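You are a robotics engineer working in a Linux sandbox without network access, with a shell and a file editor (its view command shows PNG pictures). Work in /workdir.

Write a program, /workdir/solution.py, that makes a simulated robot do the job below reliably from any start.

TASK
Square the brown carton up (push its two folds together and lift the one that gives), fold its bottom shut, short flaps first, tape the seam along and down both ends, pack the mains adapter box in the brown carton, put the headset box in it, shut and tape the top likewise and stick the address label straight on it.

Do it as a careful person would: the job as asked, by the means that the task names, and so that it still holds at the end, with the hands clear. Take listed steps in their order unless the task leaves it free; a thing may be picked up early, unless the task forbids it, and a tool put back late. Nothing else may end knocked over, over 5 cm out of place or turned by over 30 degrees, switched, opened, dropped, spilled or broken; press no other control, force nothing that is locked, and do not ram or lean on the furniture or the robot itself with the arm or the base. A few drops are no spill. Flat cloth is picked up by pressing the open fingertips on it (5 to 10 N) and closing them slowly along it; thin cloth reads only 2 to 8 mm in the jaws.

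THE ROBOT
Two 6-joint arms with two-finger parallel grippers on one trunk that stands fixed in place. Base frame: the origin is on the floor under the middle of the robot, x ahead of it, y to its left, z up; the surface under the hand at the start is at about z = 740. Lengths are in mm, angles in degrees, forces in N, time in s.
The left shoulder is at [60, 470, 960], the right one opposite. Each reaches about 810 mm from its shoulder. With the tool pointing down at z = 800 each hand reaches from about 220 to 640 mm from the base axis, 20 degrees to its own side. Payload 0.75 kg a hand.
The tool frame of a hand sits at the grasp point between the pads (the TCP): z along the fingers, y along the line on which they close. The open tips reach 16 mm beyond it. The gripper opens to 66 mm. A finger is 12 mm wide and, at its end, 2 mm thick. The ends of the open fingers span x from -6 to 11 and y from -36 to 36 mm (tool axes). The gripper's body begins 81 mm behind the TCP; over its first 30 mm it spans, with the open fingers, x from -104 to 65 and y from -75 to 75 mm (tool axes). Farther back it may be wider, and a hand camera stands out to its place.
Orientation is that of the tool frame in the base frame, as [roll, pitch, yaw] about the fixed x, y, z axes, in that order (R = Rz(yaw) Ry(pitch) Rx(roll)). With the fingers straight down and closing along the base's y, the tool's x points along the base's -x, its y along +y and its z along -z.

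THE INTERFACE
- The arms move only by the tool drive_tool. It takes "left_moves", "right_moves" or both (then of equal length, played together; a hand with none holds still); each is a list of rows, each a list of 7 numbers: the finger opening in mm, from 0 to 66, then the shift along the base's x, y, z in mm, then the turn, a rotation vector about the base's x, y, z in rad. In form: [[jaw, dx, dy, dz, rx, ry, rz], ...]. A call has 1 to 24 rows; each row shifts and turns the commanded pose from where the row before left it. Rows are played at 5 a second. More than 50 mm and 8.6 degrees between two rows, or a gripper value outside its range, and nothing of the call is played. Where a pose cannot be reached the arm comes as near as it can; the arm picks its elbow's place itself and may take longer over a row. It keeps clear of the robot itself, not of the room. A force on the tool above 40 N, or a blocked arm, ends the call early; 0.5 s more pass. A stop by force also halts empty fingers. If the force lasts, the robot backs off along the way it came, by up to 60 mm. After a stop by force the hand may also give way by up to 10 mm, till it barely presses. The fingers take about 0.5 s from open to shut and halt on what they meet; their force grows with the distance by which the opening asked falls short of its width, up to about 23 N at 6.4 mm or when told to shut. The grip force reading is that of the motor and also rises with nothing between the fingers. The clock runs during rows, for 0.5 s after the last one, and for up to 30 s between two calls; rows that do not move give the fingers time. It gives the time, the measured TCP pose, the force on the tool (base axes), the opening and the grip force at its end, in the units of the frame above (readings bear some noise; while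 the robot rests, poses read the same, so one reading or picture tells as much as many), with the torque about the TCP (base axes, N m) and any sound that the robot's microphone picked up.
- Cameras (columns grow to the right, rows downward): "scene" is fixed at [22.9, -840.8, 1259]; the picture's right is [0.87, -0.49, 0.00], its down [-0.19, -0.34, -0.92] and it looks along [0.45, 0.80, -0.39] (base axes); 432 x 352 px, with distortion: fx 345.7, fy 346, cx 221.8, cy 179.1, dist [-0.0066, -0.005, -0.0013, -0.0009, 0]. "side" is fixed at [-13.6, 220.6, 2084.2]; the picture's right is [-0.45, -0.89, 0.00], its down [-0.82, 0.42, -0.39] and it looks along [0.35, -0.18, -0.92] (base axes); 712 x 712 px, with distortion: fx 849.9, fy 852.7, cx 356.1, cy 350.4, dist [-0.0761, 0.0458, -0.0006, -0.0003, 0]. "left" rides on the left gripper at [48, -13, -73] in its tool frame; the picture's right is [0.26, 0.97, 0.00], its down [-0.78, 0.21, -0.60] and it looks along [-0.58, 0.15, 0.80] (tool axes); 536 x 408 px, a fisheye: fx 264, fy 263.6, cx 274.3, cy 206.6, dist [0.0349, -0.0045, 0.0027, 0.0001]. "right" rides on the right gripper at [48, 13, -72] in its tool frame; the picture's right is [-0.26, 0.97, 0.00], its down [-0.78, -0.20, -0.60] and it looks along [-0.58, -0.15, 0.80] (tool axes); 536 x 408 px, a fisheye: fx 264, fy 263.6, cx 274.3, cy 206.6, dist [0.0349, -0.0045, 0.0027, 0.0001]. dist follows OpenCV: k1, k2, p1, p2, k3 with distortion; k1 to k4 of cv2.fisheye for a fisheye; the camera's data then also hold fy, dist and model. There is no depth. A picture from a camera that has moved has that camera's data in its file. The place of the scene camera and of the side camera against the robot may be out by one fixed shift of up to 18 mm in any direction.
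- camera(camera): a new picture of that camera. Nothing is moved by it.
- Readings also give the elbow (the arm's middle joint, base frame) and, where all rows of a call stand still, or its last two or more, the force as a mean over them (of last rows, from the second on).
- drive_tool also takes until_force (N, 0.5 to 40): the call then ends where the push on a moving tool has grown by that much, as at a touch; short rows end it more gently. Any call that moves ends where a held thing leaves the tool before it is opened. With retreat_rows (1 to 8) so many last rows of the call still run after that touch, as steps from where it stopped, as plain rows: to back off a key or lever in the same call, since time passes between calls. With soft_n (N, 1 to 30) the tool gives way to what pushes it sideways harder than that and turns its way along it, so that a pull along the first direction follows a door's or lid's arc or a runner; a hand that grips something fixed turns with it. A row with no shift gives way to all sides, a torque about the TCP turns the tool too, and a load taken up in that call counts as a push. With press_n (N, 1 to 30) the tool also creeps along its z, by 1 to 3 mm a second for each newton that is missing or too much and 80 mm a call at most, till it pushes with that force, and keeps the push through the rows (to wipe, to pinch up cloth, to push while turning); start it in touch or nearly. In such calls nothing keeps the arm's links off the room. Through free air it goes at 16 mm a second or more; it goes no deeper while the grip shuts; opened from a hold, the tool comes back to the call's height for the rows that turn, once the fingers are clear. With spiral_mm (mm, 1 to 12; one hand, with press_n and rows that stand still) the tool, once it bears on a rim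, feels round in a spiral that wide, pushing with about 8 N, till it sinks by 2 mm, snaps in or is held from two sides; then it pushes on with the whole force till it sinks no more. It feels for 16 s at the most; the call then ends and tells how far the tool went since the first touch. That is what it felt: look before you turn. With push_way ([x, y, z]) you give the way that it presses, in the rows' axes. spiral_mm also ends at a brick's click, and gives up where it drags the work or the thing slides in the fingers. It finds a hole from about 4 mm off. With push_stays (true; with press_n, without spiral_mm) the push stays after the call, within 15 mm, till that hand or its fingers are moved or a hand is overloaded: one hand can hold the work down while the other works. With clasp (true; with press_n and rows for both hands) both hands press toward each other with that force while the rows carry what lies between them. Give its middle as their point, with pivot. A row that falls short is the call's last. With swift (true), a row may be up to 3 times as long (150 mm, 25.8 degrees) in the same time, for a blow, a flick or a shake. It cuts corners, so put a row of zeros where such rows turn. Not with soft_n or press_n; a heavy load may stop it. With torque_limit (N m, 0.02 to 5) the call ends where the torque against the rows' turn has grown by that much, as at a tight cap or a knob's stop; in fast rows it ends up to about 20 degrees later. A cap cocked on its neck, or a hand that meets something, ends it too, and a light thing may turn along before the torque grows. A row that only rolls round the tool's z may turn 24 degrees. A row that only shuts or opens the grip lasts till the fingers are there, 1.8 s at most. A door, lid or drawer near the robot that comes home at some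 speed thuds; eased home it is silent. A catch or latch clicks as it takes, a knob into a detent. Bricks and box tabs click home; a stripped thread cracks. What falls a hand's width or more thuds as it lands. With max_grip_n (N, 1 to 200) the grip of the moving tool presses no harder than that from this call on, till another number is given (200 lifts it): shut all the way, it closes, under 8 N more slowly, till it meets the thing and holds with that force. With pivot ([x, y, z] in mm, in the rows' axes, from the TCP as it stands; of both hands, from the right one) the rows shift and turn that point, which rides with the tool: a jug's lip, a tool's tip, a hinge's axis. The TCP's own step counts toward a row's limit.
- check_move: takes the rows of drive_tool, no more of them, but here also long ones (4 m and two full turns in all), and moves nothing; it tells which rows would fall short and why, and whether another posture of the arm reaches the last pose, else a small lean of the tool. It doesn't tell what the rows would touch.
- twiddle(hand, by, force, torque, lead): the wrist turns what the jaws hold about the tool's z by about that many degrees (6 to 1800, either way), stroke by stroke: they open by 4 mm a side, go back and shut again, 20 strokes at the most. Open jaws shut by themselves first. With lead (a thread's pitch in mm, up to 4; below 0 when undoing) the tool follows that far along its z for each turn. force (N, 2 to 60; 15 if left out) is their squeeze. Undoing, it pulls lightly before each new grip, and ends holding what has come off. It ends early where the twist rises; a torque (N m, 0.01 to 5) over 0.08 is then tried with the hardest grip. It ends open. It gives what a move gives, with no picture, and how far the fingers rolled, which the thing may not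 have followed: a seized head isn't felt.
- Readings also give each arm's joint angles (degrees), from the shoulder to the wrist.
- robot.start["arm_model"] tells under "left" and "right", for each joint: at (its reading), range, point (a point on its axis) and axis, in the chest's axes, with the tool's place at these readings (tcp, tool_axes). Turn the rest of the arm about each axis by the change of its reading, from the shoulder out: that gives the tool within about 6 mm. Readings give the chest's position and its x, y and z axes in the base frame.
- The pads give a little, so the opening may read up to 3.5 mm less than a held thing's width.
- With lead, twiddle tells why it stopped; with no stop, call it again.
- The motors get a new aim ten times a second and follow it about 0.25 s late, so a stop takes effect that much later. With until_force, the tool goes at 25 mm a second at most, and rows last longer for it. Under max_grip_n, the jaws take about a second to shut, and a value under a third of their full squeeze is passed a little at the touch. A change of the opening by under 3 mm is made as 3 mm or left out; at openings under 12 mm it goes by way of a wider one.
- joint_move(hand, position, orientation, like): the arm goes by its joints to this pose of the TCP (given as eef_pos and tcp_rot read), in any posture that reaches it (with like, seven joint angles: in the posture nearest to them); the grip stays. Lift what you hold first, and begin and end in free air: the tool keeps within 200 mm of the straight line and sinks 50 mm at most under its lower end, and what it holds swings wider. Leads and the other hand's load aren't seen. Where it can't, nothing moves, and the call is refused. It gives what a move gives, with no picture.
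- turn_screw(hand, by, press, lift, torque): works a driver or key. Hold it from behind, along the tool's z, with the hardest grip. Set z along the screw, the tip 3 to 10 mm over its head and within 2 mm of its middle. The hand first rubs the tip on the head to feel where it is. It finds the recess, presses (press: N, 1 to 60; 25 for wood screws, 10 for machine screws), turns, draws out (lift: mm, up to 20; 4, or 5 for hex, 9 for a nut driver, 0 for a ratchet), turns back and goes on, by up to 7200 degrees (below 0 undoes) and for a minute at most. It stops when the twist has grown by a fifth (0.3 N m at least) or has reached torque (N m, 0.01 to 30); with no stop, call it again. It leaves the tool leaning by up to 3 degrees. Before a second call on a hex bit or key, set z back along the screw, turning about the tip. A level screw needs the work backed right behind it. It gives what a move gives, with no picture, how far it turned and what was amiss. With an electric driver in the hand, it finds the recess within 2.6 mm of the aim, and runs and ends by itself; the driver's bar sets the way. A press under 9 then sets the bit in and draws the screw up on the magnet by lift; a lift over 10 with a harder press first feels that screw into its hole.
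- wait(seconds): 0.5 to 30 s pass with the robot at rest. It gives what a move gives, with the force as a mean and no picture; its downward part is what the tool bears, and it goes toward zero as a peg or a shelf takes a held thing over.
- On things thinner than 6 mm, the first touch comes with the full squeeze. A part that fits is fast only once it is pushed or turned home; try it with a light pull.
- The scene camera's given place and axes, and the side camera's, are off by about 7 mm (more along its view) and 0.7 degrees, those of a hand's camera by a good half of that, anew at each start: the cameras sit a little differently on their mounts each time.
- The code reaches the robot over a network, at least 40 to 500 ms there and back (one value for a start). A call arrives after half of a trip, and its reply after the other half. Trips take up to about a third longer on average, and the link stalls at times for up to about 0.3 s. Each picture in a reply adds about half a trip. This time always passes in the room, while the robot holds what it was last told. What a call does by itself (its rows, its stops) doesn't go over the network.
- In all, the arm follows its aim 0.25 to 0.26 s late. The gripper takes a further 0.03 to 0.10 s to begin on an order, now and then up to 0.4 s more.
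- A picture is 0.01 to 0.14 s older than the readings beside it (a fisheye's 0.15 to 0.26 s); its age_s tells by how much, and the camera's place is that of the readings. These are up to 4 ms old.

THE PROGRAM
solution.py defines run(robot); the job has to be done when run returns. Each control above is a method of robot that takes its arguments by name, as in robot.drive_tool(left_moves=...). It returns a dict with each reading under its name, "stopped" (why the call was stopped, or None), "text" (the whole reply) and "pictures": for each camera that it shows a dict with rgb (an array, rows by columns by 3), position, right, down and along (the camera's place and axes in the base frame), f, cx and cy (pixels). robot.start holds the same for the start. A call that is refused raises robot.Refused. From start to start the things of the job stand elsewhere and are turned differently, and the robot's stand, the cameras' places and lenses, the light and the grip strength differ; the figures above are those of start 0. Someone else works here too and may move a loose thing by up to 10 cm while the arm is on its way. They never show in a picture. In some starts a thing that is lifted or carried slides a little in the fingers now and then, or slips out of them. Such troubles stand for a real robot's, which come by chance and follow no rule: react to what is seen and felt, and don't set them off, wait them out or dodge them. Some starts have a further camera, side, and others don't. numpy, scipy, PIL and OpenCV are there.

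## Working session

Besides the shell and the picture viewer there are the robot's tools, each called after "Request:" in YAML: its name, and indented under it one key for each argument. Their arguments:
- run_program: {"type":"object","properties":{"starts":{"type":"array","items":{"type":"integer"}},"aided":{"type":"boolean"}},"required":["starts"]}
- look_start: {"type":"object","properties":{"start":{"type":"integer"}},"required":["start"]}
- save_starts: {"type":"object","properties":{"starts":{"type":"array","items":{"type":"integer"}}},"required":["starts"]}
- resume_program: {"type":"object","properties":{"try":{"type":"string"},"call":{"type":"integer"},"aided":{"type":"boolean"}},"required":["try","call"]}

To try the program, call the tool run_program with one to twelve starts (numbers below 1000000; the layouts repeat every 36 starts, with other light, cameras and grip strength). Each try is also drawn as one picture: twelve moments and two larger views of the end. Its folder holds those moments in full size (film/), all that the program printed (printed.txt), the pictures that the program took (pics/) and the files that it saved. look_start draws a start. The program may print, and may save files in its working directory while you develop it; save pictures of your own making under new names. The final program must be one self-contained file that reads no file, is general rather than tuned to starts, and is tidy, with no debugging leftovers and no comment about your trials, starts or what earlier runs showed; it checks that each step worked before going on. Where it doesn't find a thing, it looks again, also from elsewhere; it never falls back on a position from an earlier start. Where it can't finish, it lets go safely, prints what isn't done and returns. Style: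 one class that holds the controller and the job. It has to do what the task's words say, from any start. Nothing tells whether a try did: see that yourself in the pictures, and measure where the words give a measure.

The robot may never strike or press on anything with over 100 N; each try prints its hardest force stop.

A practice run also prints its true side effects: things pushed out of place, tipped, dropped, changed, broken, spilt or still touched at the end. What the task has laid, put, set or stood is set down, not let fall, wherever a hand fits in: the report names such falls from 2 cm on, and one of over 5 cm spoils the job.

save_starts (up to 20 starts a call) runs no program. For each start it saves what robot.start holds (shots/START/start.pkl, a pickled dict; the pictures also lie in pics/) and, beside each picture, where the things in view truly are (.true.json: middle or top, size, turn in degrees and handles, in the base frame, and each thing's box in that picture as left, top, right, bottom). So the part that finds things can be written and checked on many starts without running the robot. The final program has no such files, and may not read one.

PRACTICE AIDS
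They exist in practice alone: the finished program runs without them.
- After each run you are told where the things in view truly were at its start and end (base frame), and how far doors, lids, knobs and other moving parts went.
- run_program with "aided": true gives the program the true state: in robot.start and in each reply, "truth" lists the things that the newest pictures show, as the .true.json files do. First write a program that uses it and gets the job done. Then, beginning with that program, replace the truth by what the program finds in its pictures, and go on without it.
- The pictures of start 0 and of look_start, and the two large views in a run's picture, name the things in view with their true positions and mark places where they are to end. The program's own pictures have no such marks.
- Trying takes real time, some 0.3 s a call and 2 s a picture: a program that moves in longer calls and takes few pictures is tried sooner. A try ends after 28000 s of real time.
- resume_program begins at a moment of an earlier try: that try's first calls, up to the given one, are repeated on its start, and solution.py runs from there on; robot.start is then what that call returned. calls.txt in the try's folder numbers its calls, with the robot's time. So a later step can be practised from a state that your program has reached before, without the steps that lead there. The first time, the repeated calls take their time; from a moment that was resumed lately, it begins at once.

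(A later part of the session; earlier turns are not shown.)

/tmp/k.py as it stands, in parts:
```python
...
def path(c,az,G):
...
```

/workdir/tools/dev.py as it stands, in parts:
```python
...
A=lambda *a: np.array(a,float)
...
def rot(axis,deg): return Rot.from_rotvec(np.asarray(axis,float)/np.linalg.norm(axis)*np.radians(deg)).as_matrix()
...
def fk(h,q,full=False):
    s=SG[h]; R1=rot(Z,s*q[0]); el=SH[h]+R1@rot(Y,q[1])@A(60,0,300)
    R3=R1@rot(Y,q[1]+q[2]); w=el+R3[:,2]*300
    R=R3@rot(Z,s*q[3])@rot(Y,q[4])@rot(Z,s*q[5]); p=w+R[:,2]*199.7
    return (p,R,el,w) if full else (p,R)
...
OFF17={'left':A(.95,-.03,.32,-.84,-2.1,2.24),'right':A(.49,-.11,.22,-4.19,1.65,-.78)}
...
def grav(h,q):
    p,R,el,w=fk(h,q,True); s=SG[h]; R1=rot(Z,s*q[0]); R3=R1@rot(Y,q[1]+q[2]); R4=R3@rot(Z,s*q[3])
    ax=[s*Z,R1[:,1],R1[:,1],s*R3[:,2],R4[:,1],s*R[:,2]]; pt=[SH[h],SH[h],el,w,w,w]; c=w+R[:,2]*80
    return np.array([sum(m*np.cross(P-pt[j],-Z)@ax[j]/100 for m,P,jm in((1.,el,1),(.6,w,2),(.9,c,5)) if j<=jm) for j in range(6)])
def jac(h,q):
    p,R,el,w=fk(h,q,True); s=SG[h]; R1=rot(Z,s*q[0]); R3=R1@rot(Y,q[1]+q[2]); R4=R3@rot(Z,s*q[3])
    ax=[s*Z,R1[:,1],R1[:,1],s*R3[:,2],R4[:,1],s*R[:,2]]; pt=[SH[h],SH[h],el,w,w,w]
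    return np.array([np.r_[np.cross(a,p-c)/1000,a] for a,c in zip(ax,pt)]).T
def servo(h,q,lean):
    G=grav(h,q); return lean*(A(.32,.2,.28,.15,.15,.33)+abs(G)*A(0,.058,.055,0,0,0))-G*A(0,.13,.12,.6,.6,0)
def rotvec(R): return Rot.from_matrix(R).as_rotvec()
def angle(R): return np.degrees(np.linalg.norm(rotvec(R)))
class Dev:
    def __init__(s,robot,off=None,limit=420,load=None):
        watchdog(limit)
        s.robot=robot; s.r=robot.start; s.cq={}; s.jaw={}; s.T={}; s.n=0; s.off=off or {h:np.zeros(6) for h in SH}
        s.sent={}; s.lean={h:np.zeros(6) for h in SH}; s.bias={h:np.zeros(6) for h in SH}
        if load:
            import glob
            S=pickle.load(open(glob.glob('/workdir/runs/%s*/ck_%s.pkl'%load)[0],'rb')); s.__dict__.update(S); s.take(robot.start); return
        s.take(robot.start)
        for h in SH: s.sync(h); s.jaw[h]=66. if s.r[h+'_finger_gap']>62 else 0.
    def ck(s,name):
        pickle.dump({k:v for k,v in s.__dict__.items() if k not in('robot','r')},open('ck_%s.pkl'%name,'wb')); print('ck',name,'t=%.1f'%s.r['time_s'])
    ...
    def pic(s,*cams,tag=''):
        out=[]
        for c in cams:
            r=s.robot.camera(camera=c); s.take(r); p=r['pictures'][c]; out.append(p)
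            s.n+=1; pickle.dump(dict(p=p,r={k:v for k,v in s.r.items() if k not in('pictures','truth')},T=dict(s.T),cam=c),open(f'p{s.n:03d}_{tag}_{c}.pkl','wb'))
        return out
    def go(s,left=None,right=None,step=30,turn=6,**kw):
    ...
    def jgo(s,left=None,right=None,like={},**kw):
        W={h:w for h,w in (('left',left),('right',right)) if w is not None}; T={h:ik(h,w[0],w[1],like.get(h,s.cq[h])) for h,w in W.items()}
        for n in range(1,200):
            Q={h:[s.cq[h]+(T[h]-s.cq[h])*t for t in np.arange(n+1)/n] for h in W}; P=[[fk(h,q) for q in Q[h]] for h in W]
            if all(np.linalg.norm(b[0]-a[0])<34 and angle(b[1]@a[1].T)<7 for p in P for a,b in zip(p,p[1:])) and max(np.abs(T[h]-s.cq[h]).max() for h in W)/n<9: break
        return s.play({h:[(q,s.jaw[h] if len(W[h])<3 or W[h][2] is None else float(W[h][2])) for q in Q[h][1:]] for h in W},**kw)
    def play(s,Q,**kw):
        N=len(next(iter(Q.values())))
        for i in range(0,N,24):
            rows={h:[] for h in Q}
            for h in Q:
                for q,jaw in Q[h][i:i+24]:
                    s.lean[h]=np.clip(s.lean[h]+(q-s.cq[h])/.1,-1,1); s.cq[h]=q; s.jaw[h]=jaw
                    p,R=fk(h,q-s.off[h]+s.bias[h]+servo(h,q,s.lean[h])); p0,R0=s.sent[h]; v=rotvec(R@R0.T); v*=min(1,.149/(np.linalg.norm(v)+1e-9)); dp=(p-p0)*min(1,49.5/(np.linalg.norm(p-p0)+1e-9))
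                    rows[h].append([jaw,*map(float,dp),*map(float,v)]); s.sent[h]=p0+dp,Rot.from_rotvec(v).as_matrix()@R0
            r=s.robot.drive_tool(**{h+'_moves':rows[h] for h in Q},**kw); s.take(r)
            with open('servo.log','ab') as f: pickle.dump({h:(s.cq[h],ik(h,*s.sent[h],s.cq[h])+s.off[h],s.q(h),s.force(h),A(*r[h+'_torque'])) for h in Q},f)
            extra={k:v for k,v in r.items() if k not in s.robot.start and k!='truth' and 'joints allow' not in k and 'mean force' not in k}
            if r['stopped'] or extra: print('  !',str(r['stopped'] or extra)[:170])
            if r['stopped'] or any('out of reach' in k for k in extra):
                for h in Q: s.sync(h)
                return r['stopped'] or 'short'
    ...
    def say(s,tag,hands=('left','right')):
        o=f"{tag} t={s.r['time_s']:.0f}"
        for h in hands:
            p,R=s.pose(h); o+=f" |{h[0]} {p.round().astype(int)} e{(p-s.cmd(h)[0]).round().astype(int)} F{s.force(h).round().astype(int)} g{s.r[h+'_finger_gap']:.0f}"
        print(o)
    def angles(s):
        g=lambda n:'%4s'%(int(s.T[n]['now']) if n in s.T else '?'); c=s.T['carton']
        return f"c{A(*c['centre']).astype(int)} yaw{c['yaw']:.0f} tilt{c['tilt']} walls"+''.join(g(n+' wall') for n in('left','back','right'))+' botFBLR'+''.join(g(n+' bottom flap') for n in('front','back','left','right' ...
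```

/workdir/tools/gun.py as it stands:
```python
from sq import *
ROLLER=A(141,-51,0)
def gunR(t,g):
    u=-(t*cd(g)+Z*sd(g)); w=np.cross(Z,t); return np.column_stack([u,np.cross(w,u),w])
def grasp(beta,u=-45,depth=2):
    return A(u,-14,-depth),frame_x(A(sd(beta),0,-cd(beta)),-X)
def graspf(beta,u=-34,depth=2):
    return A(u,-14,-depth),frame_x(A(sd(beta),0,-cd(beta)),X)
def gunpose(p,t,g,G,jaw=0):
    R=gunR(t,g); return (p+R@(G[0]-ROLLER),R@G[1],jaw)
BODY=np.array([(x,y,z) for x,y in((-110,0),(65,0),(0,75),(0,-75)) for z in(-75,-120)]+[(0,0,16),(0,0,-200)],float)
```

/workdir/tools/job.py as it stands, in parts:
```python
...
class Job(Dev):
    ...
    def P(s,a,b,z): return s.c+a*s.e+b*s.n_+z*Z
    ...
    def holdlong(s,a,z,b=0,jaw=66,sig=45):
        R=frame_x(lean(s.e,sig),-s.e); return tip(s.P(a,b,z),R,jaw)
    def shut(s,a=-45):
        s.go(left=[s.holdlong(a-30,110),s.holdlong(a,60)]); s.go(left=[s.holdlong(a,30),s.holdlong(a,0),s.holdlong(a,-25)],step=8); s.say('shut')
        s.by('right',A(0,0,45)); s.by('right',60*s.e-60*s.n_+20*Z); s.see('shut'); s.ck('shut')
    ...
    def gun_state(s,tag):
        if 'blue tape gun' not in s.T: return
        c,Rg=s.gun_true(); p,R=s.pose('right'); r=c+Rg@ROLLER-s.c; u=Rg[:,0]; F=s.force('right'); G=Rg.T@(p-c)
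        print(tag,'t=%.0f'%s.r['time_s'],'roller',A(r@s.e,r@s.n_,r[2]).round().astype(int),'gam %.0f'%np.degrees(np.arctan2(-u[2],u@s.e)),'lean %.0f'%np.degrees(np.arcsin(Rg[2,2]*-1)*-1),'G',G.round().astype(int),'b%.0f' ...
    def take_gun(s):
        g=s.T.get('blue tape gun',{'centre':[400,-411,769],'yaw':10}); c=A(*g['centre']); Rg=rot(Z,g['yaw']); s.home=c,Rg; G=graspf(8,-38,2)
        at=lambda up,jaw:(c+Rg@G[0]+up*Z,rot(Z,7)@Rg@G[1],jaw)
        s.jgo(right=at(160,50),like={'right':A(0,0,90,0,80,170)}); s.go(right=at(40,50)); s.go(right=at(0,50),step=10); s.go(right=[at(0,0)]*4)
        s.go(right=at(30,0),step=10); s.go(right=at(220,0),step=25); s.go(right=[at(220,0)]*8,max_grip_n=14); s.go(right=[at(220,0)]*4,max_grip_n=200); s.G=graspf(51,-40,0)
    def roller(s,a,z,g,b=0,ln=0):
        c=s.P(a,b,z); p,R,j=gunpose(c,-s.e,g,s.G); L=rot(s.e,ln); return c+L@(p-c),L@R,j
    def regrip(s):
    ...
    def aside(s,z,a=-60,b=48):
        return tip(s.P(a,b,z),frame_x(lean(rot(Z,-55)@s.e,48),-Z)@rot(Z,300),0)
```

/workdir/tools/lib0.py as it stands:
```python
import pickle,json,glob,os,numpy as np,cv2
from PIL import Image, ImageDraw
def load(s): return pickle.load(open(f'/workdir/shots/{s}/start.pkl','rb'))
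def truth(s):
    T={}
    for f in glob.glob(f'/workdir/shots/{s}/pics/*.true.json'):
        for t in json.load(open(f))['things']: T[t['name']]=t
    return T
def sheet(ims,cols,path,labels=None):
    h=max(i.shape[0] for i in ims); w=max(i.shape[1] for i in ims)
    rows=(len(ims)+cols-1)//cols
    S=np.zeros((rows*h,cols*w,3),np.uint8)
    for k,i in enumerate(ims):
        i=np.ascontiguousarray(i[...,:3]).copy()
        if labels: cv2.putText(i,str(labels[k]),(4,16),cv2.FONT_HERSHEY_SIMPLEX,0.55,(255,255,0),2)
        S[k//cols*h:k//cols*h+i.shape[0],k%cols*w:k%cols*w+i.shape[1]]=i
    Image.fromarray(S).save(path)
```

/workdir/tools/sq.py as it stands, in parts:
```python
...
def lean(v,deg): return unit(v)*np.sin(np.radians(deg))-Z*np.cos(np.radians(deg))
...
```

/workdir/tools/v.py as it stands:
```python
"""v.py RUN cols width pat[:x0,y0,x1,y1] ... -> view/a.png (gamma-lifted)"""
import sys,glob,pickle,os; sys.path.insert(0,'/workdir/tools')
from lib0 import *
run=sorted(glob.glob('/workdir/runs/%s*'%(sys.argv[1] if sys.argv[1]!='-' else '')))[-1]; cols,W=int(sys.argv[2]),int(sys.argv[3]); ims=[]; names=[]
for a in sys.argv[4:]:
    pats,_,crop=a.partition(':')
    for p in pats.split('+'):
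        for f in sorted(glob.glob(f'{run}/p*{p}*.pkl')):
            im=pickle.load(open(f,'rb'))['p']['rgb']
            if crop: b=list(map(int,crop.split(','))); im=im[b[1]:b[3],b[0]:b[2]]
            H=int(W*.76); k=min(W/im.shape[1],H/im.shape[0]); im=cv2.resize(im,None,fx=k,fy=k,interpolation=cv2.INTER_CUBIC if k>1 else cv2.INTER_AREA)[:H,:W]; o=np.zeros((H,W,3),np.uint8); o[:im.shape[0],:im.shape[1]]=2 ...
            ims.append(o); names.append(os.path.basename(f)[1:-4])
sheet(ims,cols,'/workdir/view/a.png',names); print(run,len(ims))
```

Request:
resume_program:
  try: "047_start17"
  call: 80
  aided: true

```text
start 17: the program ran to its end; ended at 207 s after 33 calls; force stops 0; side effects: mo carton back bottom is still touched; mo carton front bottom is still touched; mo gun is still touched; picture: runs/057_start17/film.png
truly, at the start (base frame, mm): brown carton middle [366.0, 0.0, 742.0], turned -90.0 degrees; mains adapter box middle [370.0, 208.0, 758.0], turned -178.0 degrees; brown carton inside top [321.0, 0.0, 818.0], turned -90.0 degrees; headset box middle [370.0, 327.0, 756.0], turned 116.0 degrees; address label middle [481.0, 255.0, 815.0], turned -90.0 degrees; brown carton front bottom flap middle [277.0, 0.0, 742.0], turned to 0.0 degrees (shut 90.0, open 0.0); brown carton left bottom flap middle [281.0, 35.0, 748.0], turned to 0.0 degrees (shut 90.0, open 0.0); brown carton left wall middle [366.0, 35.0, 748.0], turned to 2.0 degrees (shut 90.0, open 0.0); brown carton back bottom flap middle [277.0, -150.0, 751.0], turned to 0.0 degrees (shut 90.0, open 0.0); brown carton back wall middle [366.0, -150.0, 751.0], turned to 178.0 degrees (shut 90.0, open 0.0); brown carton left top flap middle [451.0, 35.0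, 748.0], turned to 0.0 degrees (shut 90.0, open 0.0); brown carton front top flap middle [455.0, 0.0, 742.0], turned to 0.0 degrees (shut 90.0, open 0.0); brown carton back top flap middle [455.0, -150.0, 751.0], turned to 0.0 degrees (shut 90.0, open 0.0); label feeder middle [507.0, 255.0, 777.0], turned -90.0 degrees; blue tape gun middle [400.0, -411.0, 769.0], turned 10.0 degrees
truly, at the end (base frame, mm): brown carton middle [341.0, -121.0, 866.0], turned -54.0 degrees; mains adapter box middle [367.0, 221.0, 758.0], turned -178.0 degrees; brown carton inside top [404.0, -76.0, 911.0], turned -54.0 degrees; headset box middle [370.0, 327.0, 756.0], turned 116.0 degrees; address label middle [481.0, 255.0, 815.0], turned -90.0 degrees; brown carton left bottom flap middle [360.0, -13.0, 913.0], turned to 90.0 degrees (shut 90.0, open 0.0); blue tape gun middle [435.0, -124.0, 1078.0], turned -46.0 degrees; brown carton front bottom flap middle [372.0, -99.0, 917.0], turned to 90.3 degrees (shut 90.0, open 0.0); brown carton back bottom flap middle [431.0, -48.0, 917.0], turned to 90.3 degrees (shut 90.0, open 0.0); brown carton left wall middle [337.0, 17.0, 866.0], turned to 92.4 degrees (shut 90.0, open 0.0); brown carton back wall middle [462.0, -26.0, 866.0], turned to 87.6 degrees (shut 90.0, open 0.0); brown carton right bottom flap middle [444.0, -134.0, 913.0], turned to 90.0 degrees (shut 90.0, open 0.0); brown carton left top flap middle [337.0, 17.0, 781.0], turned to 0.0 degrees (shut 90.0, open 0.0); brown carton front top flap middle [342.0, -121.0, 778.0], turned to 0.8 degrees (shut 90.0, open 0.0); brown carton right wall middle [467.0, -164.0, 866.0], turned to 92.4 degrees (shut 90.0, open 0.0); brown carton back top flap middle [461.0,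 -27.0, 778.0], turned to 1.9 degrees (shut 90.0, open 0.0)
truly, parts that move: brown carton front bottom flap turns from 90 (shut) to 0 (open) degrees: 0 at the start, 0 to 90.3 on the way, 90.3 at the end; brown carton left bottom flap turns from 90 (shut) to 0 (open) degrees: 0 at the start, 0 to 90 on the way, 90 at the end; brown carton left wall turns from 90 (shut) to 0 (open) degrees: 2 at the start, 2 to 92.4 on the way, 92.4 at the end; brown carton back bottom flap turns from 90 (shut) to 0 (open) degrees: 0 at the start, 0 to 90.3 on the way, 90.3 at the end; brown carton back wall turns from 90 (shut) to 0 (open) degrees: 178 at the start, 87.6 to 178 on the way, 87.6 at the end; brown carton left top flap turns from 90 (shut) to 0 (open) degrees: 0 at the start, 0 to 0 on the way, 0 at the end; brown carton front top flap turns from 90 (shut) to 0 (open) degrees: 0 at the start, 0 to 0.8 on the way, 0.8 at the end; brown carton back top flap turns from 90 (shut) to 0 (open) degrees: 0 at the start, 0 to 2.2 on the way, 1.9 at the end
shut c[ 342 -121  866] yaw-54 tilt90 walls  92  87  92 botFBLR  90  90  90  90 top   0   2   0   0
G [-39.1  -9.7   3.5] beta 52
0 t=189 roller [148   2 -54] gam 91 lean -1 G [-42 -11   2] b51 F [ 4 11 -3] M0.10 g21.8
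ck up t=188.8
b t=192 roller [129   1 -54] gam 87 lean -2 G [-41 -10   1] b51 F [ 6 11 -2] M-0.48 g21.8
c t=195 roller [129   1  -5] gam 87 lean -1 G [-41 -11   2] b51 F [ 4  1 -9] M-0.61 g21.8
d t=197 roller [119   2  14] gam 88 lean -1 G [-41 -10   1] b51 F [ 0 -1 -8] M-0.08 g21.8
e t=199 roller [93  4 16] gam 87 lean -2 G [-41 -10   2] b52 F [ 1  6 -5] M0.10 g21.8
  ! {'heard': 'rip'}
f t=202 roller [81  6 14] gam 85 lean -2 G [-41 -11   2] b49 F [1 4 7] M0.06 g21.8
  ! {'heard': 'rip, rip'}
g t=206 roller [34  0 14] gam 80 lean -1 G [-41 -11   1] b49 F [ 4 -7 -2] M0.08 g21.8
c[ 341 -121  866] yaw-54 tilt90 walls  92  87  92 botFBLR  90  90  90  90 top   0   1   0   0
ck top t=206.1
```

```bash
cd /workdir; python3 tools/v.py 057 4 380 b_side+c_side+d_side+e_side+f_side+g_side:100,260,400,490 f_left+g_left:130,40,430,268; tail -4 runs/057*/calls.txt
```

```text
/workdir/runs/057_start17 8
110 202.9 s camera
111 206.1 s drive_tool
112 206.4 s camera
113 206.9 s camera
```

View /workdir/view/a.png

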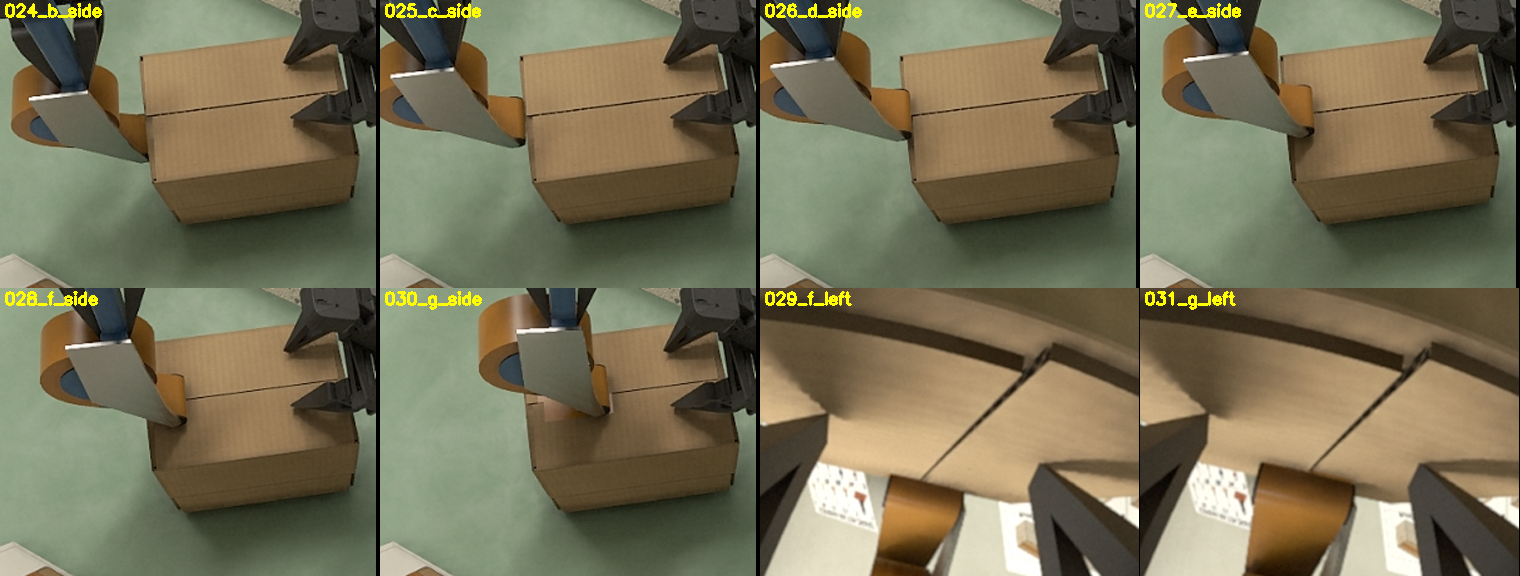

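```bash
cd /workdir; cat tools/kfit.py | head -30; cat > /tmp/kf.py <<'E'
import sys,glob,pickle; sys.path.insert(0,'/workdir/tools')
from dev import *
np.set_printoptions(precision=2)
D=[]
for fn in glob.glob('/workdir/runs/0[45]*/servo.log'):
    f=open(fn,'rb')
    for i in range(500):
        try: d=pickle.load(f)
        except Exception: break
        for h,(cq,sent,q,F,M) in d.items():
            q0=q-OFF17[h]; tau=jac(h,q0).T@np.r_[F,M]; D.append((sent-q,tau,grav(h,q0),abs(q0[4])))
E,T,G,S=map(np.array,zip(*D)); print(len(E))
for j in range(6):
    m=(abs(E).max(1)<15)&(S>20)
    for it in range(4):
        Xm=np.c_[T[m,j],G[m,j],np.ones(m.sum())]; k=np.linalg.lstsq(Xm,E[m,j],rcond=None)[0]; r=E[:,j]-np.c_[T[:,j],G[:,j],np.ones(len(E))]@k; m&=abs(r)<3*r[m].std()
    print(j,k,'rms',r[m].std().round(2),m.sum(),'range',E[m,j].min().round(1),E[m,j].max().round(1))
E
python3 /tmp/kf.py
```

```text
import sys; sys.path.insert(0,'/workdir/tools')
from dev import *
np.set_printoptions(precision=2)
def logs(fn):
    out=[]
    with open(fn,'rb') as f:
        for _ in range(5000):
            try: out.append(pickle.load(f))
            except EOFError: break
    return out
if __name__=='__main__':
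  D=[]
  for run in sys.argv[1:]:
    for l in logs(f'/workdir/runs/{run}/servo.log'):
        for h,(qd,qc,qm,F,T) in l.items():
            D.append((h,qc-servo(h,qd,0)-qm,jac(h,qm).T@np.r_[F,T],qm-qd,qm))
  a=np.array([d[1] for d in D]); t=np.array([d[2] for d in D])
  for j in range(6):
    k,c=np.polyfit(a[:,j],t[:,j],1); print(j,round(k,3),round(c,2),'rms',np.std(t[:,j]-k*a[:,j]-c).round(3),'range',a[:,j].min().round(1),a[:,j].max().round(1))
282
0 [-0.54  0.    0.03] rms 0.38 242 range -3.1 5.0
1 [-0.24 -0.03 -0.75] rms 0.59 245 range -2.7 2.2
2 [-0.27 -0.03 -0.28] rms 0.35 244 range -2.3 1.8
3 [-0.54 -0.51  0.13] rms 0.47 242 range -1.9 1.8
4 [ 0.04 -0.63 -0.04] rms 0.41 244 range -1.3 1.0
5 [-2.28 -0.   -0.07] rms 0.51 243 range -1.8 2.7
```

```bash
cd /workdir
grep -n " 188\.\| 189\." runs/057_start17/calls.txt; cat > solution.py <<'E'
import sys; sys.path.insert(0,'/workdir/tools')
from job import *
def run(robot):
    d=Job(robot,load=('057','up')); r=lambda a,z,g:d.roller(a,z,g,6,2)
    def st(t,*c): d.pic('side',*c,tag=t); d.gun_state(t)
    d.go(right=r(140,-45,115)); d.go(right=r(100,-45,115),step=6); st('a'); d.go(right=r(88,-45,116),step=6); st('b')
    d.go(right=r(88,4,116),step=6); st('c'); d.go(right=[r(116,4,112),r(116,19,110)],step=6); st('d'); d.go(right=r(107,19,100),step=5); st('e')
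    d.go(right=r(107,2,100),step=6); st('f'); d.go(right=r(20,0,85),step=6); st('g','left'); print(d.angles()); d.ck('top')
    d.go(left=[d.holdlong(-60,5),d.holdlong(-60,40)],step=10); st('h','left'); print(d.angles())
E
AZ=-54 python3 tools/dry.py 400
```

```text
98:98 188.8 s drive_tool
99:99 189.1 s camera
400 right [  8.   3.  83. -15.  42. -41.] [49. 16. 95. 49. 58. 17.]
400 left [ 60.  19.  93. -17.  14.  13.] [ 60.  25.  97. -10.  24.  21.]
```

Request:
resume_program:
  try: "057_start17"
  call: 98
  aided: true

```text
start 17: the program ran to its end; ended at 217 s after 19 calls; force stops 0; side effects: mo gun is still touched; picture: runs/058_start17/film.png
truly, at the start (base frame, mm): brown carton middle [366.0, 0.0, 742.0], turned -90.0 degrees; mains adapter box middle [370.0, 208.0, 758.0], turned -178.0 degrees; brown carton inside top [321.0, 0.0, 818.0], turned -90.0 degrees; headset box middle [370.0, 327.0, 756.0], turned 116.0 degrees; address label middle [481.0, 255.0, 815.0], turned -90.0 degrees; brown carton front bottom flap middle [277.0, 0.0, 742.0], turned to 0.0 degrees (shut 90.0, open 0.0); brown carton left bottom flap middle [281.0, 35.0, 748.0], turned to 0.0 degrees (shut 90.0, open 0.0); brown carton left wall middle [366.0, 35.0, 748.0], turned to 2.0 degrees (shut 90.0, open 0.0); brown carton back bottom flap middle [277.0, -150.0, 751.0], turned to 0.0 degrees (shut 90.0, open 0.0); brown carton back wall middle [366.0, -150.0, 751.0], turned to 178.0 degrees (shut 90.0, open 0.0); brown carton left top flap middle [451.0, 35.0, 748.0], turned to 0.0 degrees (shut 90.0, open 0.0); brown carton front top flap middle [455.0, 0.0, 742.0], turned to 0.0 degrees (shut 90.0, open 0.0); brown carton back top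 flap middle [455.0, -150.0, 751.0], turned to 0.0 degrees (shut 90.0, open 0.0); label feeder middle [507.0, 255.0, 777.0], turned -90.0 degrees; blue tape gun middle [400.0, -411.0, 769.0], turned 10.0 degrees
truly, at the end (base frame, mm): brown carton middle [278.0, -38.0, 866.0], turned -56.0 degrees; mains adapter box middle [367.0, 221.0, 758.0], turned -178.0 degrees; brown carton inside top [342.0, 5.0, 911.0], turned -56.0 degrees; headset box middle [370.0, 327.0, 756.0], turned 116.0 degrees; address label middle [481.0, 255.0, 815.0], turned -90.0 degrees; blue tape gun middle [435.0, -126.0, 1057.0], turned -36.0 degrees; brown carton right bottom flap middle [380.0, -55.0, 913.0], turned to 89.7 degrees (shut 90.0, open 0.0); brown carton front bottom flap middle [310.0, -17.0, 918.0], turned to 89.4 degrees (shut 90.0, open 0.0); brown carton back bottom flap middle [370.0, 31.0, 917.0], turned to 89.8 degrees (shut 90.0, open 0.0); brown carton left bottom flap middle [300.0, 69.0, 913.0], turned to 89.7 degrees (shut 90.0, open 0.0); brown carton right wall middle [402.0, -86.0, 866.0], turned to 92.3 degrees (shut 90.0, open 0.0); brown carton back wall middle [402.0, 53.0, 866.0], turned to 87.7 degrees (shut 90.0, open 0.0); brown carton left wall middle [278.0, 100.0, 866.0], turned to 92.3 degrees (shut 90.0, open 0.0); brown carton right top flap middle [402.0, -86.0, 782.0], turned to 0.0 degrees (shut 90.0, open 0.0); brown carton back top flap middle [402.0, 52.0, 778.0], turned to 1.0 degrees (shut 90.0, open 0.0); brown carton front top flap middle [278.0, -38.0, 778.0], turned to 0.6 degrees (shut 90.0, open 0.0)
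truly, parts that move: brown carton front bottom flap turns from 90 (shut) to 0 (open) degrees: 0 at the start, 0 to 90.3 on the way, 89.4 at the end; brown carton left bottom flap turns from 90 (shut) to 0 (open) degrees: 0 at the start, 0 to 90 on the way, 89.7 at the end; brown carton left wall turns from 90 (shut) to 0 (open) degrees: 2 at the start, 2 to 92.4 on the way, 92.3 at the end; brown carton back bottom flap turns from 90 (shut) to 0 (open) degrees: 0 at the start, 0 to 90.3 on the way, 89.8 at the end; brown carton back wall turns from 90 (shut) to 0 (open) degrees: 178 at the start, 87.6 to 178 on the way, 87.7 at the end; brown carton left top flap turns from 90 (shut) to 0 (open) degrees: 0 at the start, 0 to 0 on the way, 0 at the end; brown carton front top flap turns from 90 (shut) to 0 (open) degrees: 0 at the start, 0 to 0.7 on the way, 0.6 at the end; brown carton back top flap turns from 90 (shut) to 0 (open) degrees: 0 at the start, 0 to 2.2 on the way, 1 at the end
a t=193 roller [127   2 -56] gam 112 lean -1 G [-43 -11   3] b51 F [10  9 -4] M-0.59 g21.8
b t=195 roller [129   6 -61] gam 110 lean -2 G [-44 -11   3] b51 F [11  9 -3] M-0.97 g22.2
  ! {'heard': 'rip'}
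c t=198 roller [118   2 -14] gam 110 lean -1 G [-44 -10   3] b50 F [ 5  1 -9] M-0.69 g22.2
d t=201 roller [122   3   8] gam 108 lean -1 G [-44 -10   3] b51 F [ 1  2 -9] M0.01 g21.8
e t=204 roller [112   1  11] gam 99 lean -1 G [-43 -10   2] b51 F [ 4 11 -1] M0.05 g21.8
  ! {'heard': 'rip'}
f t=206 roller [118   1  -5] gam 98 lean -1 G [-44 -11   2] b51 F [ 3  6 -1] M-0.29 g21.8
  ! {'heard': 'rip'}
g t=212 roller [61 -1 -5] gam 78 lean -1 G [-43 -10   0] b50 F [ 5 -5 -6] M-0.59 g22.6
c[297 -64 866] yaw-58 tilt90 walls  92  87  92 botFBLR  89  90  90  90 top   0   1   0   0
ck top t=212.2
h t=216 roller [27 -2 -5] gam 84 lean -1 G [-43 -11   0] b51 F [ 2 -4 -6] M-0.04 g21.8
c[278 -38 866] yaw-56 tilt90 walls  92  87  92 botFBLR  89  89  89  89 top   0   1   0   0
```

```bash
cd /workdir; python3 tools/v.py 058 4 380 b_side+c_side+d_side+e_side+f_side+g_side+h_side:100,260,400,490 h_left; tail -7 runs/058*/calls.txt
```

```text
/workdir/runs/058_start17 8
111 206.5 s camera
112 212.2 s drive_tool
113 212.5 s camera
114 213.1 s camera
115 215.7 s drive_tool
116 216.1 s camera
117 216.8 s camera
```

View /workdir/view/a.png

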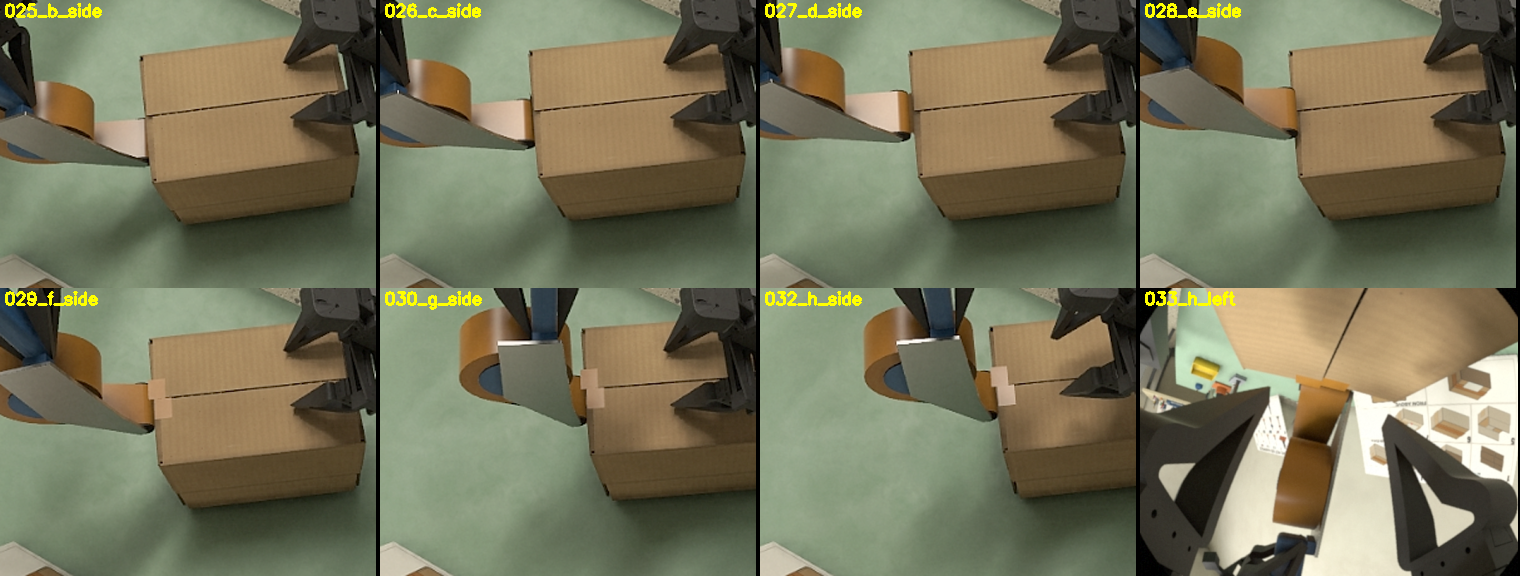

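```bash
cd /workdir; python3 - <<'E'
import pickle,glob,sys; sys.path.insert(0,'tools')
from dev import *
e=rot(Z,-54)@X; n=rot(Z,90)@e; K=np.array([e,n,Z]); c=A(402,-74,916)
for f in sorted(glob.glob('runs/057_start17/p02[1-3]*side.pkl')+glob.glob('runs/058_start17/p*side.pkl')):
    d=pickle.load(open(f,'rb')); r=d['r']; q=np.delete(A(*r['left_joint angles']),2)+OFF17['left']; p,R=fk('left',q)
    cc=(A(*d['T']['carton']['centre'])+A(*d['T']['back wall']['centre']))/2
    print(f[-18:],'tip',K@(p+R@A(5,0,16)-c),'cam',K@(p+R@A(65,-13,-72)-c),'F',K@A(*r['left_ft_force']),'carton',(K@(cc-c))[:2],'RF',K@A(*r['right_ft_force']))
E
```

```text
t17/p021__side.pkl tip [-49.7  -4.8   4.6] cam [-155.9  -15.7   15.4] F [ 0.5 -0.4 13.3] carton [-0.1  0.7] RF [-2.  -8.5 -7.2]
17/p023_0_side.pkl tip [-49.7  -4.8   4.6] cam [-155.9  -15.7   15.4] F [ 1.7 -0.5 14. ] carton [-0.1  0.7] RF [ 3.5 10.7 -3. ]
17/p024_a_side.pkl tip [-49.7  -4.8   4.6] cam [-155.9  -15.7   15.4] F [ 1.  -1.  13.7] carton [-0.1  0.7] RF [10.1  9.2 -4.1]
17/p025_b_side.pkl tip [-49.7  -4.8   4.6] cam [-155.9  -15.7   15.4] F [ 0.8 -0.4 13. ] carton [-0.1  0.7] RF [11.4  8.9 -3.2]
17/p026_c_side.pkl tip [-49.7  -4.8   4.6] cam [-155.9  -15.7   15.4] F [-0.4  0.  13.8] carton [-9.1 -1.4] RF [ 5.3  1.3 -9.3]
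17/p027_d_side.pkl tip [-49.7  -4.8   4.6] cam [-155.9  -15.7   15.4] F [-0.   0.5 14.1] carton [-9.1 -1.4] RF [ 1.3  1.6 -8.7]
17/p028_e_side.pkl tip [-49.6  -4.8   5.6] cam [-155.9  -15.7   16.2] F [-0.6  0.1 14. ] carton [-9.1 -1.4] RF [ 3.9 10.6 -1. ]
17/p029_f_side.pkl tip [-49.6  -4.8   5.6] cam [-155.9  -15.7   16.2] F [ 0.1 -0.2 14.3] carton [-9.1 -1.4] RF [ 2.5  5.7 -0.8]
17/p030_g_side.pkl tip [-49.6  -4.8   5.6] cam [-155.9  -15.7   16.2] F [-0.4 -0.1 13.5] carton [-68.1  -1.8] RF [ 5.5 -4.6 -6.3]
17/p032_h_side.pkl tip [-59.9  -0.8  40.1] cam [-164.7  -13.4   59.8] F [-0.8  0.4 -4.4] carton [-102.    -2.5] RF [ 2.  -3.7 -5.5]
```

```bash
cd /workdir
python3 - <<'E'
s=open('tools/dev.py').read()
s=s.replace("def rotvec(R)","""COMP=A(.6,.4,.35,.7,.7,2.5)
def payload(h,q,load,lean):
    if load is None: return 0
    p,R=fk(h,q); t=jac(h,q).T@np.r_[Z*load[0],np.cross(R@load[1]/1000,Z*load[0])]*COMP
    return t+.15*abs(t)*lean
def rotvec(R)""")
s=s.replace("s.bias[h]+servo(h,q,s.lean[h]))","s.bias[h]+servo(h,q,s.lean[h])+payload(h,q,s.load.get(h),s.lean[h]))")
s=s.replace("s.sent={}; s.lean","s.load={}; s.sent={}; s.lean")
open('tools/dev.py','w').write(s)
s=open('tools/job.py').read()
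s=s.replace("s.G=graspf(51,-40,0)","s.G=graspf(51,-40,0); s.load['right']=(4.3,A(52,0,45))")
open('tools/job.py','w').write(s)
E
cat > solution.py <<'E'
import sys; sys.path.insert(0,'/workdir/tools')
from job import *
def run(robot):
    d=Job(robot,load=('057','up')); r=lambda a,z,g:d.roller(a,z,g,6,2); d.load['right']=(4.3,A(52,0,45)); d.bias['right']*=0
    def st(t,*c): d.pic('side',*c,tag=t); d.gun_state(t)
    d.go(left=d.holdlong(-56,-46)); d.go(right=r(150,-55,112)); st('0'); d.go(right=r(88,-55,116),step=6); st('a')
    d.go(right=r(88,20,116),step=5); st('b'); d.go(right=r(100,22,100),step=6); st('c'); d.go(right=r(100,0,95),step=6); st('d')
    d.go(right=r(50,0,85),step=6); st('e'); print(d.angles()); d.ck('top')
    d.go(left=[d.holdlong(-60,10),d.holdlong(-70,60,30)]); d.jgo(left=d.aside(50,-10,55)); d.go(left=[d.aside(10,-10,55),d.aside(-44,-10,55)],step=10); d.say('aside'); d.ck('aside')
    d.go(right=r(-95,0,50),step=6); st('f'); d.go(right=r(-105,0,28),step=6); st('g'); d.go(right=[r(-132,0,28),r(-132,-12,28)],step=5); st('h'); d.ck('over')
    d.go(right=r(-90,-12,24),step=6); st('i'); d.go(right=r(-90,-58,24),step=5); st('j','scene'); print(d.angles()); d.ck('down')
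    for g in(38,50,62): d.go(right=r(-95,-58,g),turn=3); st('k%d'%g)
    d.go(right=r(-160,-58,62),step=8); d.go(right=r(-170,60,75)); st('l','scene'); print(d.angles())
E
AZ=-54 python3 tools/dry.py 400
```

```text
FAIL [('run', 10)] RuntimeError('right unreachable wp0 t0.21 [ 257.4  123.4 1036.8] q=None from [ 83.4  52.7  19.5 -56.5  97.3  19.5]')
400 left [ 39.  16.  43. -21.  11. -28.] [60. 52. 97. 50. 75. 25.]
400 right [  8.   3.  30. -54.  42. -41.] [82. 46. 96. 50. 93. 34.]
  near {('run', 10): (20, 'rail', 'nose')}
```

```bash
cd /workdir; python3 - <<'E'
s=open('tools/job.py').read()
s=s.replace("""def roller(s,a,z,g,b=0,ln=0):
        c=s.P(a,b,z); p,R,j=gunpose(c,-s.e,g,s.G); L=rot(s.e,ln)""","""def roller(s,a,z,g,b=0,ln=0,yaw=0):
        c=s.P(a,b,z); p,R,j=gunpose(c,-s.e,g,s.G); L=rot(Z,yaw)@rot(s.e,ln)""")
open('tools/job.py','w').write(s)
E
cat > solution.py <<'E'
import sys; sys.path.insert(0,'/workdir/tools')
from job import *
def run(robot):
    d=Job(robot,load=('057','up')); r=lambda a,z,g,y=0:d.roller(a,z,g,6,2,y); d.load['right']=(4.3,A(52,0,45)); d.bias['right']*=0
    def st(t,*c): d.pic('side',*c,tag=t); d.gun_state(t)
    d.go(left=d.holdlong(-56,-46)); d.go(right=r(150,-55,112)); st('0'); d.go(right=r(88,-55,116),step=6); st('a')
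    d.go(right=r(88,20,116),step=5); st('b'); d.go(right=r(100,22,100),step=6); st('c'); d.go(right=r(100,0,95),step=6); st('d')
    d.go(right=r(50,0,85),step=6); st('e'); print(d.angles()); d.ck('top')
    d.go(left=[d.holdlong(-60,10),d.holdlong(-70,60,30)]); d.go(right=r(-60,0,80),step=6); st('f')
    d.go(left=[d.holdlong(-175,80,30,0)]); d.ck('mid')
E
AZ=-54 python3 tools/dry.py 400
```

```text
400 left [ 56.  -4.  94. -21.  11.   4.] [ 60.  28. 116.  -3.  26.  25.]
400 right [  8.   3.  75. -28.  42. -41.] [63. 16. 96. 50. 61. 31.]
  near {('run', 9): (2, 'finger-', 'nose'), ('run', 10): (9, 'finger+', 'nose')}
```

```bash
cd /workdir; cat > solution.py <<'E'
import sys; sys.path.insert(0,'/workdir/tools')
from job import *
def run(robot):
    d=Job(robot,load=('057','up')); r=lambda a,z,g,y=0:d.roller(a,z,g,6,2,y); d.load['right']=(4.3,A(52,0,45)); d.bias['right']*=0
    def st(t,*c): d.pic('side',*c,tag=t); d.gun_state(t)
    d.go(left=d.holdlong(-56,-46)); d.go(right=r(150,-55,112)); st('0'); d.go(right=r(88,-55,116),step=6); st('a')
    d.go(right=r(88,20,116),step=5); st('b'); d.go(right=r(100,22,100),step=6); st('c'); d.go(right=r(100,0,95),step=6); st('d')
    d.go(right=r(50,0,85),step=6); st('e'); print(d.angles()); d.ck('top')
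    d.go(left=[d.holdlong(-60,10),d.holdlong(-70,60,30)]); d.jgo(left=d.aside(50,-10,58)); d.go(left=[d.aside(10,-10,58),d.aside(-44,-10,58)],step=10); d.say('aside'); d.ck('aside')
    d.go(right=r(-100,0,70),step=6); st('f'); d.ck('end'); d.go(right=r(-105,0,38,9),step=6); st('g'); d.go(right=[r(-130,0,38,9),r(-130,-12,38,9)],step=5); st('h'); d.ck('over')
    d.go(right=r(-90,-12,32,6),step=6); st('i'); d.go(right=r(-90,-58,32,6),step=5); st('j','scene'); print(d.angles()); d.ck('down')
    for g in(42,52,62): d.go(right=r(-92,-58,g,3),turn=3); st('k%d'%g)
    d.go(right=r(-160,-58,62),step=8); d.go(right=r(-170,60,75)); st('l','scene'); print(d.angles())
E
AZ=-54 YW=-74 python3 tools/dry.py 402
```

```text
FAIL [('run', 10)] RuntimeError('right unreachable wp0 t1.00 [ 242.6  111.6 1059.2] q=None from [ 89.1  57.4  16.6 -62.3  95.5  13.1]')
402 left [ 39.  16.  43. -21.  11. -28.] [60. 52. 97. 50. 75. 25.]
402 right [  8.   3.  37. -62.  42. -41.] [88. 47. 96. 50. 90. 35.]
  near {('run', 10): (23, 'rail', 'nose')}
```

```bash
cd /workdir; python3 - <<'E'
s=open('solution.py').read()
a=s.index(" d.go(right=r(-105,0,38,9)")
s=s[:a].rstrip(';')+'''
    d.go(right=r(-130,12,75),step=6); st('g'); d.go(right=r(-160,15,80),step=6); st('h'); d.go(right=r(-165,-15,85),step=6); st('i','scene')
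    d.go(right=r(-165,-15,120),turn=4); st('j'); d.go(right=r(-175,60,90)); st('k','scene'); print(d.angles())
'''
open('solution.py','w').write(s)
E
AZ=-54 YW=-74 python3 tools/dry.py 402
```

```text
402 left [ 39.  16.  43. -21.  11. -28.] [60. 52. 97. 50. 75. 25.]
402 right [  8.   3.  50. -38.  30. -41.] [74. 26. 99. 50. 75. 40.]
  near {('run', 10): (23, 'rail', 'nose'), ('run', 11): (23, 'rail', 'nose')}
```

Request:
resume_program:
  try: "057_start17"
  call: 98
  aided: true

```text
start 17: the program ran to its end; ended at 240 s after 31 calls; force stops 0; side effects: mo carton back bottom is still touched; mo gun is still touched; picture: runs/059_start17/film.png
truly, at the start (base frame, mm): brown carton middle [366.0, 0.0, 742.0], turned -90.0 degrees; mains adapter box middle [370.0, 208.0, 758.0], turned -178.0 degrees; brown carton inside top [321.0, 0.0, 818.0], turned -90.0 degrees; headset box middle [370.0, 327.0, 756.0], turned 116.0 degrees; address label middle [481.0, 255.0, 815.0], turned -90.0 degrees; brown carton front bottom flap middle [277.0, 0.0, 742.0], turned to 0.0 degrees (shut 90.0, open 0.0); brown carton left bottom flap middle [281.0, 35.0, 748.0], turned to 0.0 degrees (shut 90.0, open 0.0); brown carton left wall middle [366.0, 35.0, 748.0], turned to 2.0 degrees (shut 90.0, open 0.0); brown carton back bottom flap middle [277.0, -150.0, 751.0], turned to 0.0 degrees (shut 90.0, open 0.0); brown carton back wall middle [366.0, -150.0, 751.0], turned to 178.0 degrees (shut 90.0, open 0.0); brown carton left top flap middle [451.0, 35.0, 748.0], turned to 0.0 degrees (shut 90.0, open 0.0); brown carton front top flap middle [455.0, 0.0, 742.0], turned to 0.0 degrees (shut 90.0, open 0.0); brown carton back top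 flap middle [455.0, -150.0, 751.0], turned to 0.0 degrees (shut 90.0, open 0.0); label feeder middle [507.0, 255.0, 777.0], turned -90.0 degrees; blue tape gun middle [400.0, -411.0, 769.0], turned 10.0 degrees
truly, at the end (base frame, mm): brown carton middle [341.0, -121.0, 866.0], turned -54.0 degrees; mains adapter box middle [367.0, 221.0, 758.0], turned -178.0 degrees; brown carton inside top [404.0, -76.0, 911.0], turned -54.0 degrees; headset box middle [370.0, 327.0, 756.0], turned 116.0 degrees; address label middle [481.0, 255.0, 815.0], turned -90.0 degrees; brown carton back bottom flap middle [432.0, -49.0, 917.0], turned to 90.3 degrees (shut 90.0, open 0.0); blue tape gun middle [324.0, 24.0, 1118.0], turned 144.0 degrees; brown carton back wall middle [463.0, -27.0, 866.0], turned to 87.8 degrees (shut 90.0, open 0.0); brown carton left bottom flap middle [360.0, -13.0, 913.0], turned to 90.0 degrees (shut 90.0, open 0.0); brown carton front bottom flap middle [373.0, -99.0, 917.0], turned to 90.3 degrees (shut 90.0, open 0.0); brown carton right bottom flap middle [444.0, -134.0, 913.0], turned to 90.0 degrees (shut 90.0, open 0.0); brown carton left wall middle [337.0, 17.0, 866.0], turned to 92.2 degrees (shut 90.0, open 0.0); brown carton right wall middle [467.0, -165.0, 866.0], turned to 92.2 degrees (shut 90.0, open 0.0); brown carton back top flap middle [462.0, -27.0, 778.0], turned to 1.7 degrees (shut 90.0, open 0.0); brown carton left top flap middle [337.0, 17.0, 781.0], turned to 0.0 degrees (shut 90.0, open 0.0); brown carton right top flap middle [467.0, -165.0, 781.0], turned to 0.0 degrees (shut 90.0, open 0.0)
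truly, parts that move: brown carton front bottom flap turns from 90 (shut) to 0 (open) degrees: 0 at the start, 0 to 90.3 on the way, 90.3 at the end; brown carton left bottom flap turns from 90 (shut) to 0 (open) degrees: 0 at the start, 0 to 90 on the way, 90 at the end; brown carton left wall turns from 90 (shut) to 0 (open) degrees: 2 at the start, 2 to 92.4 on the way, 92.2 at the end; brown carton back bottom flap turns from 90 (shut) to 0 (open) degrees: 0 at the start, 0 to 90.3 on the way, 90.3 at the end; brown carton back wall turns from 90 (shut) to 0 (open) degrees: 178 at the start, 87.6 to 178 on the way, 87.8 at the end; brown carton left top flap turns from 90 (shut) to 0 (open) degrees: 0 at the start, 0 to 0 on the way, 0 at the end; brown carton front top flap turns from 90 (shut) to 0 (open) degrees: 0 at the start, 0 to 0.8 on the way, 0.8 at the end; brown carton back top flap turns from 90 (shut) to 0 (open) degrees: 0 at the start, 0 to 2.2 on the way, 1.7 at the end
0 t=192 roller [152   6 -52] gam 112 lean -1 G [-41  -9   5] b51 F [-6 -8 -5] M-0.05 g21.8
a t=195 roller [129   6 -68] gam 109 lean -2 G [-43 -11   3] b50 F [12 10 -2] M-0.91 g22.2
  ! {'heard': 'rip, rip'}
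b t=199 roller [122   8  10] gam 109 lean -2 G [-42  -8   3] b51 F [ 5  2 -7] M-0.58 g22.6
c t=202 roller [105   8  20] gam 98 lean -2 G [-43 -10   2] b51 F [ 1  2 -9] M0.02 g21.8
d t=205 roller [101   9  14] gam 96 lean -3 G [-43 -11   2] b50 F [3 8 4] M0.27 g21.8
  ! {'heard': 'rip, rip, rip'}
e t=209 roller [54  9 14] gam 85 lean -3 G [-43 -11   1] b50 F [ 3 -7 -1] M0.10 g21.8
c[ 341 -121  866] yaw-54 tilt90 walls  92  87  92 botFBLR  90  90  90  90 top   0   1   0   0
ck top t=208.8
aside t=217 |l [456 -29 932] e[ 5 -6 47] F[ 1  2 25] g0 |r [ 447 -135 1116] e[ 4  1 18] F[-3 -4 -1] g22
ck aside t=216.6
  ! {'heard': 'rip, rip, rip'}
  ! {'heard': 'rip'}
f t=225 roller [-94   3  15] gam 70 lean -2 G [-41 -11  -2] b50 F [ 8 -9 -2] M-0.11 g21.8
ck end t=225.3
g t=228 roller [-134   -5   14] gam 76 lean -0 G [-43 -10  -2] b49 F [  9 -12 -10] M0.07 g21.8
h t=230 roller [-161   -2   17] gam 80 lean -1 G [-43 -11  -2] b50 F [  9 -11 -11] M0.08 g21.8
i t=232 roller [-164   -2  -17] gam 85 lean -1 G [-44 -12  -2] b50 F [-9 13 -1] M-0.04 g21.8
j t=236 roller [-165    2   -2] gam 121 lean -1 G [-47 -14  -1] b48 F [-1  8  4] M0.07 g21.8
k t=239 roller [-177   -8   61] gam 90 lean 0 G [-42 -12  -1] b49 F [  7 -10 -11] M0.25 g21.8
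c[ 341 -121  866] yaw-54 tilt90 walls  92  87  92 botFBLR  90  90  90  90 top   0   1   0   0
```

```bash
cd /workdir; python3 tools/v.py 059 4 380 c_side+e_side+f_side+g_side+h_side+i_side+j_side+k_side:160,220,500,480 i_scene+k_scene:150,100,350,252; grep drive runs/059*/calls.txt | tail -14 | tr '\n' ' '
```

```text
/workdir/runs/059_start17 10
104 199.4 s drive_tool 106 202.4 s drive_tool 108 204.6 s drive_tool 110 208.8 s drive_tool 112 211.1 s drive_tool 113 213.5 s drive_tool 114 216.6 s drive_tool 115 222.3 s drive_tool 116 225.3 s drive_tool 118 227.6 s drive_tool 120 229.6 s drive_tool 122 232.4 s drive_tool 125 236.2 s drive_tool 127 238.8 s drive_tool 
```

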